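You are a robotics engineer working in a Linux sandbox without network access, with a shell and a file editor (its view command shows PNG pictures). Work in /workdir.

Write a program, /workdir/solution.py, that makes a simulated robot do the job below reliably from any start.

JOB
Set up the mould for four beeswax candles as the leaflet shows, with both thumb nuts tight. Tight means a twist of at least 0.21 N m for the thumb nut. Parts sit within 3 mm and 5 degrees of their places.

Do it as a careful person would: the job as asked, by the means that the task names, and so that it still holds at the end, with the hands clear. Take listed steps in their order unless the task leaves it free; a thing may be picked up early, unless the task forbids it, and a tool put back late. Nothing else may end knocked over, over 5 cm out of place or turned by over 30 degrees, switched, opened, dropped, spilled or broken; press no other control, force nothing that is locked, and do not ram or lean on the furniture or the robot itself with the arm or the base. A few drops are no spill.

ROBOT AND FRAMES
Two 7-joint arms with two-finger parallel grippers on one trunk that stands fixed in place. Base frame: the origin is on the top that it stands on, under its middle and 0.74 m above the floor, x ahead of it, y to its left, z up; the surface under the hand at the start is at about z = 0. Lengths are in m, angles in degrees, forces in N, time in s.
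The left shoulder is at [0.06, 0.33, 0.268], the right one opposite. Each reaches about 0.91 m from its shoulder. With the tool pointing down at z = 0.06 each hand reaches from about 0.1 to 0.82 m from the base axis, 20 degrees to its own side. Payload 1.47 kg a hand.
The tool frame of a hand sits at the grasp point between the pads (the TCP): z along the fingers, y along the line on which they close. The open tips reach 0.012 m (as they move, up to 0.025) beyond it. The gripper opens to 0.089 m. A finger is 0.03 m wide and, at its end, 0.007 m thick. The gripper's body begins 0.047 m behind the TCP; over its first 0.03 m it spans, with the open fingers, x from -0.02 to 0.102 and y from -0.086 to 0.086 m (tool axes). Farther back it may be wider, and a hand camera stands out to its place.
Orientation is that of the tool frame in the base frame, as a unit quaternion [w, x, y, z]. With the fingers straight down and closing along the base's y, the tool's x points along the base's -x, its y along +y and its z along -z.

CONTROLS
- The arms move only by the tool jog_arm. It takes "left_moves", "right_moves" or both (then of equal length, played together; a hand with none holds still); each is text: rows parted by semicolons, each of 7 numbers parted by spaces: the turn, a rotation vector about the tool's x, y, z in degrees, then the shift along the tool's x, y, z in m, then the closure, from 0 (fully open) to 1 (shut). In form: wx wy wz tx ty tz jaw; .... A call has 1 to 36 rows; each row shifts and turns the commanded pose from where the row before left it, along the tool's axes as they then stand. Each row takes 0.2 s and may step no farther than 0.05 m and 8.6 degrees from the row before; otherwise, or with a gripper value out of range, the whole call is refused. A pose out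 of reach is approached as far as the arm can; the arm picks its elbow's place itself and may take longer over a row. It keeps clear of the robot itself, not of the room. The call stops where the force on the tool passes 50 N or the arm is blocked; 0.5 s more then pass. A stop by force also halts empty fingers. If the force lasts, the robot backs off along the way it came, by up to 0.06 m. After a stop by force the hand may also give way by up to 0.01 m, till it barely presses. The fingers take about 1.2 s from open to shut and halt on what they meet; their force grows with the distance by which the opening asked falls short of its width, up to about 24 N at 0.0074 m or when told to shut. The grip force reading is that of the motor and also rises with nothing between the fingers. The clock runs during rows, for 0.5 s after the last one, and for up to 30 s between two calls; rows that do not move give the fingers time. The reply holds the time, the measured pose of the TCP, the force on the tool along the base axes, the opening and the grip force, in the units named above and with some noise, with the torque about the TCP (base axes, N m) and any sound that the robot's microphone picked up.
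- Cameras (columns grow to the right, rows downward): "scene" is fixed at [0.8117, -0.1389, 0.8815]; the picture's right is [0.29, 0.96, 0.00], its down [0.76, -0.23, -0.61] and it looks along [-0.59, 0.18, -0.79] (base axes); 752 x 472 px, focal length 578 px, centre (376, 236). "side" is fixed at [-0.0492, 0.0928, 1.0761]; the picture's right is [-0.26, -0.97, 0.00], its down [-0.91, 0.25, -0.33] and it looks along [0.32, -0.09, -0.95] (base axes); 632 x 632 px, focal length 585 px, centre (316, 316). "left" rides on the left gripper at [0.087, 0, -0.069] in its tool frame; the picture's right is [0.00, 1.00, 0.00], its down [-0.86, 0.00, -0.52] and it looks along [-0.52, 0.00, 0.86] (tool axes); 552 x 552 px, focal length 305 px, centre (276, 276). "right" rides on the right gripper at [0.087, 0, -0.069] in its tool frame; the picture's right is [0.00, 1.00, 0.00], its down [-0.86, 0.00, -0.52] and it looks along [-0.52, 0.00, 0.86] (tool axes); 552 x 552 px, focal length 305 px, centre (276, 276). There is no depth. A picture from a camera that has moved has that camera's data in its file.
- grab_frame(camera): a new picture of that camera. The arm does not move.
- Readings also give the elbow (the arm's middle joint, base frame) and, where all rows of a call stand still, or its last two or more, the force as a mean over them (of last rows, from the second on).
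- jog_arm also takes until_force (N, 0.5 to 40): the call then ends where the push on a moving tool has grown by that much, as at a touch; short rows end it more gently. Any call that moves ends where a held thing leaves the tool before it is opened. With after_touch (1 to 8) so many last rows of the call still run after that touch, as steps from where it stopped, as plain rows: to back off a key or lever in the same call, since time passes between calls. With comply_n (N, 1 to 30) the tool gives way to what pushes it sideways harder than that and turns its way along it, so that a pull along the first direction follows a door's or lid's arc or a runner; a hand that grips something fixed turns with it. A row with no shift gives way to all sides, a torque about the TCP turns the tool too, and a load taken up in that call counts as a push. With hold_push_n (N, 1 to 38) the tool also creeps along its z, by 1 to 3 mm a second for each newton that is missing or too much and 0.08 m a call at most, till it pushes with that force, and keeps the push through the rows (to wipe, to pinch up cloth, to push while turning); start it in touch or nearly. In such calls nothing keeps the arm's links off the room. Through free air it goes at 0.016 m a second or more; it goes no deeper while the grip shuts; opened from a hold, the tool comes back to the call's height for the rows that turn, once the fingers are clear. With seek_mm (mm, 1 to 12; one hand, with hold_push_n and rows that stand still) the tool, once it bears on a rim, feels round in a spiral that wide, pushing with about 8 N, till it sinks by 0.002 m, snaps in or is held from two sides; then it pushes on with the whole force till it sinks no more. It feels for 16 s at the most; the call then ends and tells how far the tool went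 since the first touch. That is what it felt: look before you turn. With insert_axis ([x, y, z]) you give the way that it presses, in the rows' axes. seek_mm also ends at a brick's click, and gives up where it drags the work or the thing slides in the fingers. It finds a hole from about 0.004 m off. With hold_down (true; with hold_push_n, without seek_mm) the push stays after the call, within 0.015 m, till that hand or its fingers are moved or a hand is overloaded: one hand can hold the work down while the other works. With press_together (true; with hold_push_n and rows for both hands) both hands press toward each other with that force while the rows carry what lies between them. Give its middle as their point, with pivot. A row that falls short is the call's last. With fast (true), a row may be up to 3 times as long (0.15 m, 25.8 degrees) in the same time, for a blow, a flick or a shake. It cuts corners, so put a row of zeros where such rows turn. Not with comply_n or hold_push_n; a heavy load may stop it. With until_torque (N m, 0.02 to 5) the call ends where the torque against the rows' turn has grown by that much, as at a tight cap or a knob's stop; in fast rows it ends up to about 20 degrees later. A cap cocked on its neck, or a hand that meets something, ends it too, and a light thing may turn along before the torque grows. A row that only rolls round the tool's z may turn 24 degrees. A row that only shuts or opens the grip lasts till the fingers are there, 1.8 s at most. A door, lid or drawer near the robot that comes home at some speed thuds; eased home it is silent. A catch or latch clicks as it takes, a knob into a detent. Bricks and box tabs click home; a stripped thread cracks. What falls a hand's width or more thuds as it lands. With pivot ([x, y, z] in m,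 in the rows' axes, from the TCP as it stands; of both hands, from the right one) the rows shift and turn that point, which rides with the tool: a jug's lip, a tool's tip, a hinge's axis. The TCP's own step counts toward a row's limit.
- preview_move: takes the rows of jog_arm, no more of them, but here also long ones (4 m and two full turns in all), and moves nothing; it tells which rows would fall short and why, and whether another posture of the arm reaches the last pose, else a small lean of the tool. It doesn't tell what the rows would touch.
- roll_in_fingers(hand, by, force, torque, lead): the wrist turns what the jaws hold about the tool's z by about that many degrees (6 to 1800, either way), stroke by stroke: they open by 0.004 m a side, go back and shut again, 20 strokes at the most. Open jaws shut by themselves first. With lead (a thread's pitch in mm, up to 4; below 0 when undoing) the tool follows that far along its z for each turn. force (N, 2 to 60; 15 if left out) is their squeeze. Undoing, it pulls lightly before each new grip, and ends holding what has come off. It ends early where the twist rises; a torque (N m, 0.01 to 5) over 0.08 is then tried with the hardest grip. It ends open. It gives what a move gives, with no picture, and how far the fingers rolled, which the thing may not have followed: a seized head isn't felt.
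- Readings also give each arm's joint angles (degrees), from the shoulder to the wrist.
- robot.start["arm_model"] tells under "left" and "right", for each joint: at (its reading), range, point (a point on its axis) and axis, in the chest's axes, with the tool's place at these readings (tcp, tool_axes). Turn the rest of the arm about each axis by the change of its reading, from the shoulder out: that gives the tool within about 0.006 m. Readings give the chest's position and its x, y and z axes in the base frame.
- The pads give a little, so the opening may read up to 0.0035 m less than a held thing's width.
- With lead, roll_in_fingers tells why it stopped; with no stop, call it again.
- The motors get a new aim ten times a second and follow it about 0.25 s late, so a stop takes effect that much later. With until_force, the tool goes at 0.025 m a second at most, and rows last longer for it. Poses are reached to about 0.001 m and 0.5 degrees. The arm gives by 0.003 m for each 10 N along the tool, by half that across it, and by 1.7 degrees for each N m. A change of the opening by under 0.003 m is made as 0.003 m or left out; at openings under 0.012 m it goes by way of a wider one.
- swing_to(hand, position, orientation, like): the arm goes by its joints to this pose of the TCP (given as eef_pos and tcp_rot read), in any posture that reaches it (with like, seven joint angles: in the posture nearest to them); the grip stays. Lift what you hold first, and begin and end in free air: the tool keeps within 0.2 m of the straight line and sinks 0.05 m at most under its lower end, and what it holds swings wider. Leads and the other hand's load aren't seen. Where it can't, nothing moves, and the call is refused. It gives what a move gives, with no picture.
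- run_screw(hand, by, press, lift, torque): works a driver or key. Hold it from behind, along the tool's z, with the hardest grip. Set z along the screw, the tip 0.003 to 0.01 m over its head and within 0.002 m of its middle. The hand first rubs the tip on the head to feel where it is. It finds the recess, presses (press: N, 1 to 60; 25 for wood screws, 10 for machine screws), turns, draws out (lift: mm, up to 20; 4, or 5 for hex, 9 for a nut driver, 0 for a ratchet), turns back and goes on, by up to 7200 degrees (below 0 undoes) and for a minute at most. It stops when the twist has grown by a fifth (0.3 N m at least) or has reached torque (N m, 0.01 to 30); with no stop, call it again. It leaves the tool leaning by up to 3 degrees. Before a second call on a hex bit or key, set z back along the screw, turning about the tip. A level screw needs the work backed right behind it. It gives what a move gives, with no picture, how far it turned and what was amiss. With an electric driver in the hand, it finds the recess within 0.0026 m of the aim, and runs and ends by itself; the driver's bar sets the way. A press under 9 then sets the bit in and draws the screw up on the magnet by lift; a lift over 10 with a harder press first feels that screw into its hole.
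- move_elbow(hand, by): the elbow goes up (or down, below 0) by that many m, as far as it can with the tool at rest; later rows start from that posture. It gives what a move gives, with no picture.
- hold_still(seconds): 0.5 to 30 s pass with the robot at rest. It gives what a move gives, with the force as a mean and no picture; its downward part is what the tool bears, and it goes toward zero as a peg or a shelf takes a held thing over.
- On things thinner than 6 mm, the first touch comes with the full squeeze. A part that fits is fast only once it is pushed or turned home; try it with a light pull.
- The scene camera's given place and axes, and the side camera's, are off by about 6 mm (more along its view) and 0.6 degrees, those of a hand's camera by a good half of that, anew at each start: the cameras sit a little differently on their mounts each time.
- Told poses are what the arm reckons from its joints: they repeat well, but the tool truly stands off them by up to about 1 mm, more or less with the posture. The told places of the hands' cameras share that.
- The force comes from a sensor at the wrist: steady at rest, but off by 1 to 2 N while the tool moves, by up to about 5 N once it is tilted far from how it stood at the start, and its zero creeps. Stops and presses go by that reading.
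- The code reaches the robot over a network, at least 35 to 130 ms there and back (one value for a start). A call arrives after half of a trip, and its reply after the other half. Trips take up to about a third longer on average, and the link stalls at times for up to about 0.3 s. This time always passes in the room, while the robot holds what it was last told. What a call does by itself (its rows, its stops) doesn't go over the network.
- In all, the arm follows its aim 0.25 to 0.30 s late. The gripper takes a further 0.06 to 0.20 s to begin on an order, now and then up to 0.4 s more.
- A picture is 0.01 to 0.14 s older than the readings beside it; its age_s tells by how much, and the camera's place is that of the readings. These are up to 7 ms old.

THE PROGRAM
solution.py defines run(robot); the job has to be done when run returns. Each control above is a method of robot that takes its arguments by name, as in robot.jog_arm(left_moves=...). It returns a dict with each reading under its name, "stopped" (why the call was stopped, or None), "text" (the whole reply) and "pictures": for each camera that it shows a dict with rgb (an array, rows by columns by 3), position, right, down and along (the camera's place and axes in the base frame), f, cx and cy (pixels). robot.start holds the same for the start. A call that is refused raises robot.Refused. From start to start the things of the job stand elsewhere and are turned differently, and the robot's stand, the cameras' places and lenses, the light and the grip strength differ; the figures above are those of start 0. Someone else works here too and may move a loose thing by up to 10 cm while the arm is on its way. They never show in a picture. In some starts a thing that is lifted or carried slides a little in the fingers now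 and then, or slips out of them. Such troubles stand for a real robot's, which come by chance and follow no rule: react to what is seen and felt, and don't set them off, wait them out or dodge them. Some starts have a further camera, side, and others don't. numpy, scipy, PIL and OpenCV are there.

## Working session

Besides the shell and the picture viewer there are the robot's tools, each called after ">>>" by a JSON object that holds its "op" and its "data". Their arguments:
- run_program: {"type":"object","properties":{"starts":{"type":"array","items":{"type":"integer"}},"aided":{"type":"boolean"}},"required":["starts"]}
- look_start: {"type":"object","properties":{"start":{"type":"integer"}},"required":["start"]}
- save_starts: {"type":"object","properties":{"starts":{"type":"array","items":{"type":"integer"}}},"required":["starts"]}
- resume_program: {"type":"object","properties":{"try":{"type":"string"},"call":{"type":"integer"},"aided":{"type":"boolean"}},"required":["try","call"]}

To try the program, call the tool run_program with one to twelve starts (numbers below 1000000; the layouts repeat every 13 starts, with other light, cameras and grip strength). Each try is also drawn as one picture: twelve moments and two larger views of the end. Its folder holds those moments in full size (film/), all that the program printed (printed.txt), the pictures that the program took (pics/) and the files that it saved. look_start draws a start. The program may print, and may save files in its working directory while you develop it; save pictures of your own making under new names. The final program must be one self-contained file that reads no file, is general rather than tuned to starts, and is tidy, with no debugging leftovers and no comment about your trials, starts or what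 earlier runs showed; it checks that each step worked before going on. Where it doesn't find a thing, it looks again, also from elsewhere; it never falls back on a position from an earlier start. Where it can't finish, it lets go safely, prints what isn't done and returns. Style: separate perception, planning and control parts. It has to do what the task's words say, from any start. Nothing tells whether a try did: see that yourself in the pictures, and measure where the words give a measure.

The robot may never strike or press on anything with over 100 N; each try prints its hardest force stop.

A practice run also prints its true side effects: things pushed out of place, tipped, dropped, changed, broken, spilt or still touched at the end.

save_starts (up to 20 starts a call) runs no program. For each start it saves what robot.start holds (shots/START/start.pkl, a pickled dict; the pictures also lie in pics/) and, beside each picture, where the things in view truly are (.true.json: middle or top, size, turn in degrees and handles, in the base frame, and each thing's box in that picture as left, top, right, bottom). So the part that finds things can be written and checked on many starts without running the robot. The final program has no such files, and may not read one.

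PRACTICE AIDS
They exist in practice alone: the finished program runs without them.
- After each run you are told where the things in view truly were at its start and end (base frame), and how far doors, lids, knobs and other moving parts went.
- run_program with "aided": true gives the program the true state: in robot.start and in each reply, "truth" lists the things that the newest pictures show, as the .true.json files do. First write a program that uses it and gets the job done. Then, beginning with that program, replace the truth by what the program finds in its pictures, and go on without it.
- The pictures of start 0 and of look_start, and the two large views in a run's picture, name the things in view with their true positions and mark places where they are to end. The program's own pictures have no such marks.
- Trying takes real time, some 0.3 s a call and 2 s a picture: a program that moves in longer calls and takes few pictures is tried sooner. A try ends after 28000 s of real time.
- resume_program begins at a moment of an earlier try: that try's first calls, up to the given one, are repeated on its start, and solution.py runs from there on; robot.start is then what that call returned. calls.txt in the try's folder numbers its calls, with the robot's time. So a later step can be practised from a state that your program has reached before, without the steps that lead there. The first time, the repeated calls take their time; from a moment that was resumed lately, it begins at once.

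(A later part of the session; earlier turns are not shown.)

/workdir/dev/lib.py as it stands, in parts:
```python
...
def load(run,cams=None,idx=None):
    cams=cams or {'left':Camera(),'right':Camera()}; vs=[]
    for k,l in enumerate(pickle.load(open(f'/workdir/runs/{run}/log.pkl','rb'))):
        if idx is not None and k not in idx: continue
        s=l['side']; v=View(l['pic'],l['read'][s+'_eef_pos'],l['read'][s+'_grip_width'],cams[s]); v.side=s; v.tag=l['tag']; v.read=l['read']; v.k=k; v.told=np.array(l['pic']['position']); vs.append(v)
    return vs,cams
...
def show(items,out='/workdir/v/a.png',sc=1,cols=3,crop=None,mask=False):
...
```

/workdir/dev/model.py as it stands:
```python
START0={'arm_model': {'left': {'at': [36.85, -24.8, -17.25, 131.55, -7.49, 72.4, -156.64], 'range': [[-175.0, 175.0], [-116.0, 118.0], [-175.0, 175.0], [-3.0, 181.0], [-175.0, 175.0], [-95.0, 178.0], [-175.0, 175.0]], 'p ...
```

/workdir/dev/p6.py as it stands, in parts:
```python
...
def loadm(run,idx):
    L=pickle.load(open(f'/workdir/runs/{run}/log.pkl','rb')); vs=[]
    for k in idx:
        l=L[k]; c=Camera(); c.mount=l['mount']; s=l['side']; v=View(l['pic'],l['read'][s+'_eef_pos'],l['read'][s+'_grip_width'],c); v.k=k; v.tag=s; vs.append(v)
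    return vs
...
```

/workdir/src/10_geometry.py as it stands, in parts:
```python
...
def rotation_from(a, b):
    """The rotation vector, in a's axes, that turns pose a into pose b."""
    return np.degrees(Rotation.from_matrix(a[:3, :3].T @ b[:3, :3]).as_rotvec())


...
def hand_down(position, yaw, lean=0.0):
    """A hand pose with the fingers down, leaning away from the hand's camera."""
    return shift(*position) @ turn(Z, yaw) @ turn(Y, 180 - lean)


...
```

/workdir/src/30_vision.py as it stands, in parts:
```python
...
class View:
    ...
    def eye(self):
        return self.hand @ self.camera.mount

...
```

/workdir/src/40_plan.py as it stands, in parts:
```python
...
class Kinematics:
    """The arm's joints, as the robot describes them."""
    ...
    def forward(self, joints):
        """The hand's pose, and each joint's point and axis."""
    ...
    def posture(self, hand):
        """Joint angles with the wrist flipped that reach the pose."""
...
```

```bash
cd /workdir; cat > dev/k7.py <<'EOF'
exec(open('/workdir/dev/lib.py').read()); exec(open('/workdir/dev/model.py').read())
K=Kinematics(START0,'left'); rng=np.array(START0['arm_model']['left']['range'])
print(K.points,K.axes,K.at,rng.tolist(),sep='\n')
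def ik(h,seed):
    j=np.array(seed,float)
    for _ in range(150):
        p,P,A=K.forward(j); m=np.r_[h[:3,3]-p[:3,3],0.3*p[:3,:3]@np.radians(rotation_from(p,h))]
        if np.linalg.norm(m)<1e-5: break
        J=np.vstack([np.cross(A,p[:3,3]-P).T,0.3*A.T]); s=np.degrees(np.linalg.solve(J.T@J+1e-4*np.eye(7),J.T@m)); j+=s*min(1,8/np.abs(s).max())
    return j,np.linalg.norm(m),P
for name,pos,yaw,lean in [('spot',(0.52,0.37,0.03),180,-68),('spot',(0.52,0.37,0.06),180,-65),('mid',(0.35,0.02,0.03),90,-68)]+[('pin',(0.22,y,0.135),yw,-65) for y in(-0.05,0.095) for yw in(110,90,60,45)]:
    j=K.posture(hand_down((*pos[:2],0.25),yaw)); out=[]
    for l in np.linspace(0,lean,12): j,e,P=ik(hand_down((*pos[:2],0.25),yaw,l),j)
    for z in np.linspace(0.25,pos[2],6): j,e,P=ik(hand_down((*pos[:2],z),yaw,lean),j)
    print(name,pos,yaw,j.round(),f'{e:.4f}','elbow',P[3].round(2),'wrist',P[5].round(2),'fixedJ5',K.posture(hand_down(pos,yaw,lean)).round())
EOF
python3 dev/k7.py; python3 - <<'EOF'
import json
for s in range(13):
    T=json.load(open(f'/workdir/shots/{s}/pics/000_scene.true.json'))['things']
    print(s,[(t['name'][-7:],t['centre'][:2],t['yaw']) for t in T if not any(k in t['name'] for k in('pin','nut','wick','pouring')) and t['name']!='mould tube'])
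print(T[0]); print([t for t in T if 'leaf' in t['name'] or 'board' in t['name']])
EOF
```

```text
[[ 0.06   0.33   0.268]
 [ 0.06   0.33   0.268]
 [-0.038  0.404  0.534]
 [ 0.007  0.389  0.555]
 [ 0.332  0.259  0.525]
 [ 0.332  0.259  0.525]
 [ 0.402  0.229  0.428]]
[[ 0.     0.    -1.   ]
 [ 0.6    0.8    0.   ]
 [ 0.336 -0.252 -0.908]
 [ 0.357  0.926 -0.124]
 [-0.875  0.378  0.302]
 [ 0.397  0.918 -0.   ]
 [-0.     0.     1.   ]]
[  36.85  -24.8   -17.25  131.55   -7.49   72.4  -156.64]
[[-175.0, 175.0], [-116.0, 118.0], [-175.0, 175.0], [-3.0, 181.0], [-175.0, 175.0], [-95.0, 178.0], [-175.0, 175.0]]
spot (0.52, 0.37, 0.03) 180 [ -36.   58.   23.  150.  348.  -87. -387.] 0.0000 elbow [0.3  0.47 0.38] wrist [0.27 0.34 0.06] fixedJ5 [-269.  -43.  241.  153.  155.   53.  147.]
spot (0.52, 0.37, 0.06) 180 [ -37.   48.   27.  155.  352.  -80. -384.] 0.0000 elbow [0.27 0.46 0.43] wrist [0.27 0.34 0.1 ] fixedJ5 [-100.  -33.   97.  156.  155.   56. -136.]
mid (0.35, 0.02, 0.03) 90 [-52.  87.  65. 127. 165. -13.  88.] 0.0000 elbow [0.28 0.53 0.26] wrist [0.43 0.25 0.12] fixedJ5 [-53.  87.  67. 128. 155. -13.  98.]
pin (0.22, -0.05, 0.135) 110 [  28.   26.   37.  171.  359.  -77. -377.] 0.0000 elbow [0.19 0.23 0.51] wrist [0.11 0.18 0.17] fixedJ5 [-182.   62.  269.  168.  155.   49. -101.]
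pin (0.22, -0.05, 0.135) 90 [-48.  46.  95. 154. 153.  14. 148.] 0.0000 elbow [0.24 0.45 0.47] wrist [0.26 0.15 0.3 ] fixedJ5 [-48.  48.  94. 154. 155.  13. 145.]
pin (0.22, -0.05, 0.135) 60 [-31.  71.  78. 126. 175. -27.  93.] 0.0000 elbow [0.33 0.43 0.35] wrist [0.4  0.1  0.24] fixedJ5 [-32.  78.  85. 127. 155. -28. 113.]
pin (0.22, -0.05, 0.135) 45 [-20.  72.  73. 112. 178. -44.  84.] 0.0000 elbow [0.34 0.38 0.34] wrist [0.43 0.06 0.23] fixedJ5 [-22.  84.  85. 113. 155. -46. 106.]
pin (0.22, 0.095, 0.135) 110 [-127.   61.  182.  192.  133.   21. -141.] 0.0000 elbow [-0.08  0.51  0.45] wrist [0.11 0.27 0.29] fixedJ5 [-106.   61.  114.  179.  155.    4.  141.]
pin (0.22, 0.095, 0.135) 90 [-87.  87. 102. 170. 117. -25. 164.] 0.0000 elbow [0.13 0.62 0.29] wrist [0.24 0.29 0.31] fixedJ5 [-87.  72.  92. 163. 155. -16. 117.]
pin (0.22, 0.095, 0.135) 60 [-62.  92.  91. 142. 143. -48. 119.] 0.0000 elbow [0.24 0.56 0.26] wrist [0.38 0.24 0.27] fixedJ5 [-61.  82.  86. 140. 155. -43. 104.]
pin (0.22, 0.095, 0.135) 45 [-50.  88.  87. 130. 152. -57. 103.] 0.0000 elbow [0.29 0.52 0.28] wrist [0.43 0.2  0.25] fixedJ5 [-49.  85.  86. 129. 155. -56.  99.]
0 [('ld foot', [0.219, 0.024], -92.0), ('n board', [0.284, 0.326], -82.0), ('leaflet', [0.579, 0.02], -83.0), ('e board', [0.275, -0.244], -94.0)]
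1 [('ld foot', [0.228, 0.031], -93.0), ('leaflet', [0.579, 0.012], -82.0), ('e board', [0.27, -0.239], -95.0), ('n board', [0.279, 0.333], -83.0)]
2 [('ld foot', [0.224, 0.02], -93.0), ('leaflet', [0.568, 0.127], -80.0), ('n board', [0.289, 0.332], -85.0), ('e board', [0.273, -0.23], -90.0)]
3 [('ld foot', [0.215, 0.025], -100.0), ('leaflet', [0.566, 0.06], -87.0), ('e board', [0.285, -0.231], -91.0), ('n board', [0.276, 0.322], -92.0)]
4 [('ld foot', [0.202, 0.024], -90.0), ('leaflet', [0.582, 0.123], -84.0), ('e board', [0.275, -0.234], -86.0), ('n board', [0.273, 0.32], -90.0)]
5 [('ld foot', [0.204, 0.029], -91.0), ('e board', [0.273, -0.23], -90.0), ('leaflet', [0.589, 0.036], -92.0), ('n board', [0.268, 0.326], -91.0)]
6 [('ld foot', [0.208, 0.029], -98.0), ('leaflet', [0.558, 0.004], -99.0), ('e board', [0.28, -0.236], -93.0), ('n board', [0.273, 0.32], -90.0)]
7 [('ld foot', [0.217, 0.025], -87.0), ('leaflet', [0.577, -0.032], -83.0), ('n board', [0.276, 0.33], -86.0), ('e board', [0.273, -0.23], -90.0)]
8 [('ld foot', [0.217, 0.024], -89.0), ('n board', [0.28, 0.318], -89.0), ('leaflet', [0.582, -0.058], -82.0), ('e board', [0.273, -0.23], -90.0)]
9 [('ld foot', [0.23, 0.023], -81.0), ('leaflet', [0.59, 0.029], -87.0), ('n board', [0.279, 0.327], -84.0), ('e board', [0.273, -0.23], -90.0)]
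10 [('ld foot', [0.229, 0.02], -92.0), ('e board', [0.273, -0.23], -90.0), ('leaflet', [0.601, 0.128], -89.0), ('n board', [0.282, 0.333], -86.0)]
11 [('ld foot', [0.218, 0.033], -90.0), ('leaflet', [0.591, 0.008], -90.0), ('n board', [0.273, 0.32], -90.0), ('e board', [0.279, -0.232], -86.0)]
12 [('ld foot', [0.215, 0.019], -86.0), ('leaflet', [0.576, 0.018], -82.0), ('e board', [0.273, -0.23], -90.0), ('n board', [0.282, 0.326], -85.0)]
{'name': 'mould foot', 'centre': [0.215, 0.019, 0.063], 'size': [0.26, 0.08, 0.126], 'yaw': -86.0, 'tilt': 0, 'foot_top_z': [0.0, 0.126], 'box': [324, 163, 419, 304]}
[{'name': 'mould leaflet', 'centre': [0.576, 0.018, 0.133], 'size': [0.42, 0.193, 0.265], 'yaw': -82.0, 'tilt': 0, 'foot_top_z': [0.0, 0.265], 'box': [455, 173, 657, 470]}, {'name': 'mould tube board', 'centre': [0.273, -0.23, 0.027], 'size': [0.2, 0.22, 0.053], 'yaw': -90.0, 'tilt': 0, 'foot_top_z': [0.0, 0.053], 'box': [245, 288, 409, 448]}, {'name': 'mould pan board', 'centre': [0.282, 0.326, 0.008], 'size': [0.28, 0.22, 0.016], 'yaw': -85.0, 'tilt': 0, 'foot_top_z': [0.0, 0.016], 'box': [402, 89, 541, 188]}]
```

```bash
cd /workdir; cat > dev/p7.py <<'EOF'
exec(open('/workdir/dev/p6.py').read().split("if __name__")[0])
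vs=loadm('024_start2',[1,2,3,6,7,10,11,14,15])
show([(v,[]) for v in vs],sc=0.6,cols=3)
EOF
python3 dev/p7.py
```

```text
(no output)
```

View /workdir/v/a.png

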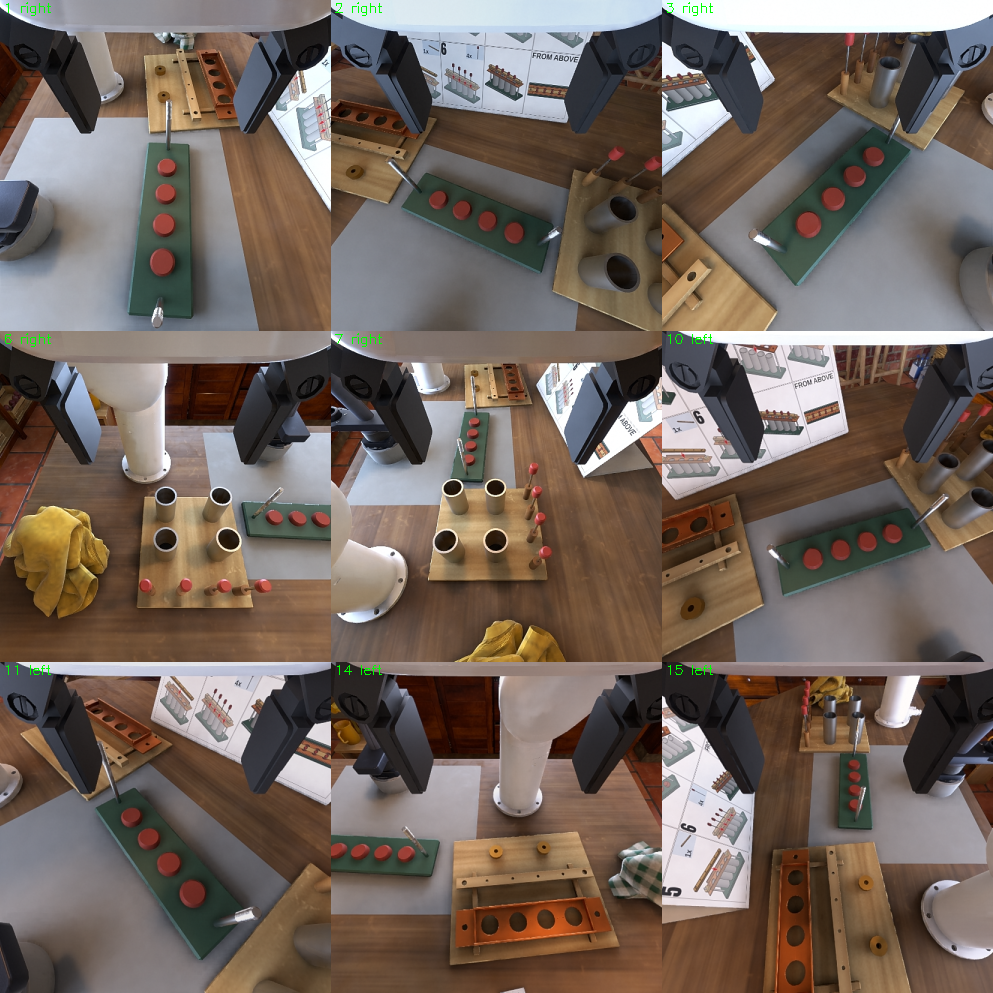

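```bash
cd /workdir; cat > dev/p8.py <<'EOF'
exec(open('/workdir/dev/p6.py').read().split("if __name__")[0])
its=[]
for s in (0,2,3):
    vs=loadm(f'025_start{s}',[-4,-3]); its+=[(v,[]) for v in vs]
show([its[0],its[2],its[4],its[1],its[3],its[5]],sc=0.9,cols=3)
EOF
python3 dev/p8.py
```

```text
(no output)
```

View /workdir/v/a.png

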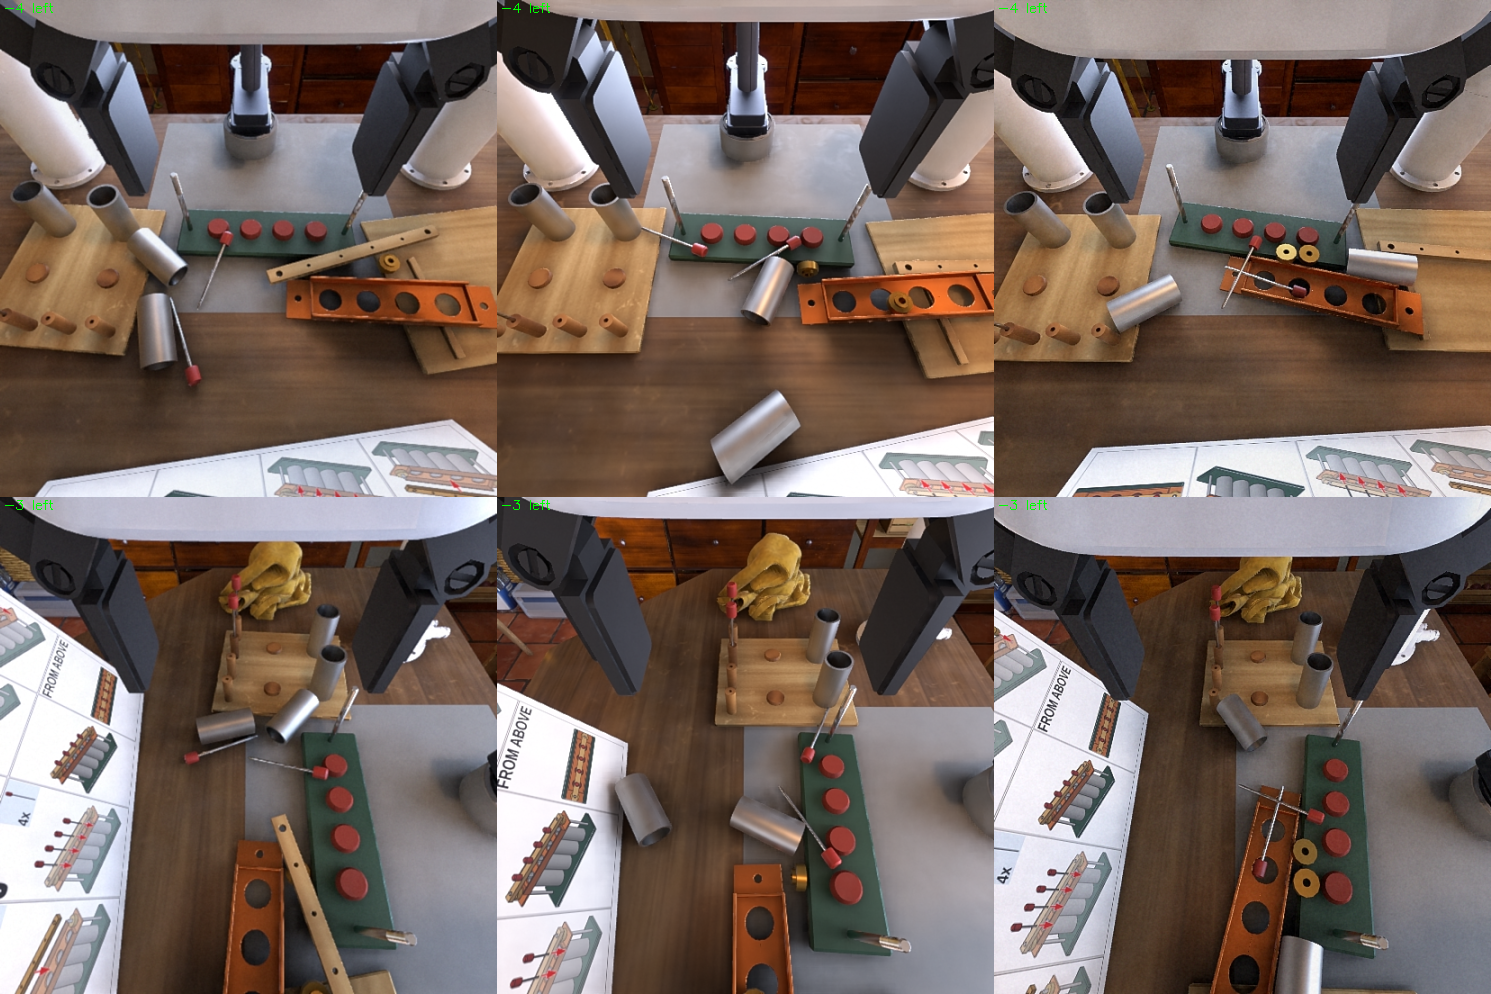

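```bash
cd /workdir; cat > dev/p8.py <<'EOF'
exec(open('/workdir/dev/p6.py').read().split("if __name__")[0])
ims=[]
for s,k,(u,v) in ((0,-4,(390,263)),(2,-4,(311,268)),(2,-4,(403,299)),(2,-3,(303,381)),(3,-3,(312,386))):
    im=loadm(f'025_start{s}',[k])[0].image[::-1,::-1,::-1]; u,v=int(u/.9),int(v/.9)
    ims.append(cv2.resize(im[v-25:v+25,u-25:u+25].copy(),None,fx=5,fy=5,interpolation=cv2.INTER_CUBIC))
cv2.imwrite('/workdir/v/a.png',np.hstack(ims))
EOF
python3 dev/p8.py
```

```text
[ WARN:0@0.553] global loadsave.cpp:1063 imwrite_ Unsupported depth image for selected encoder is fallbacked to CV_8U.
```

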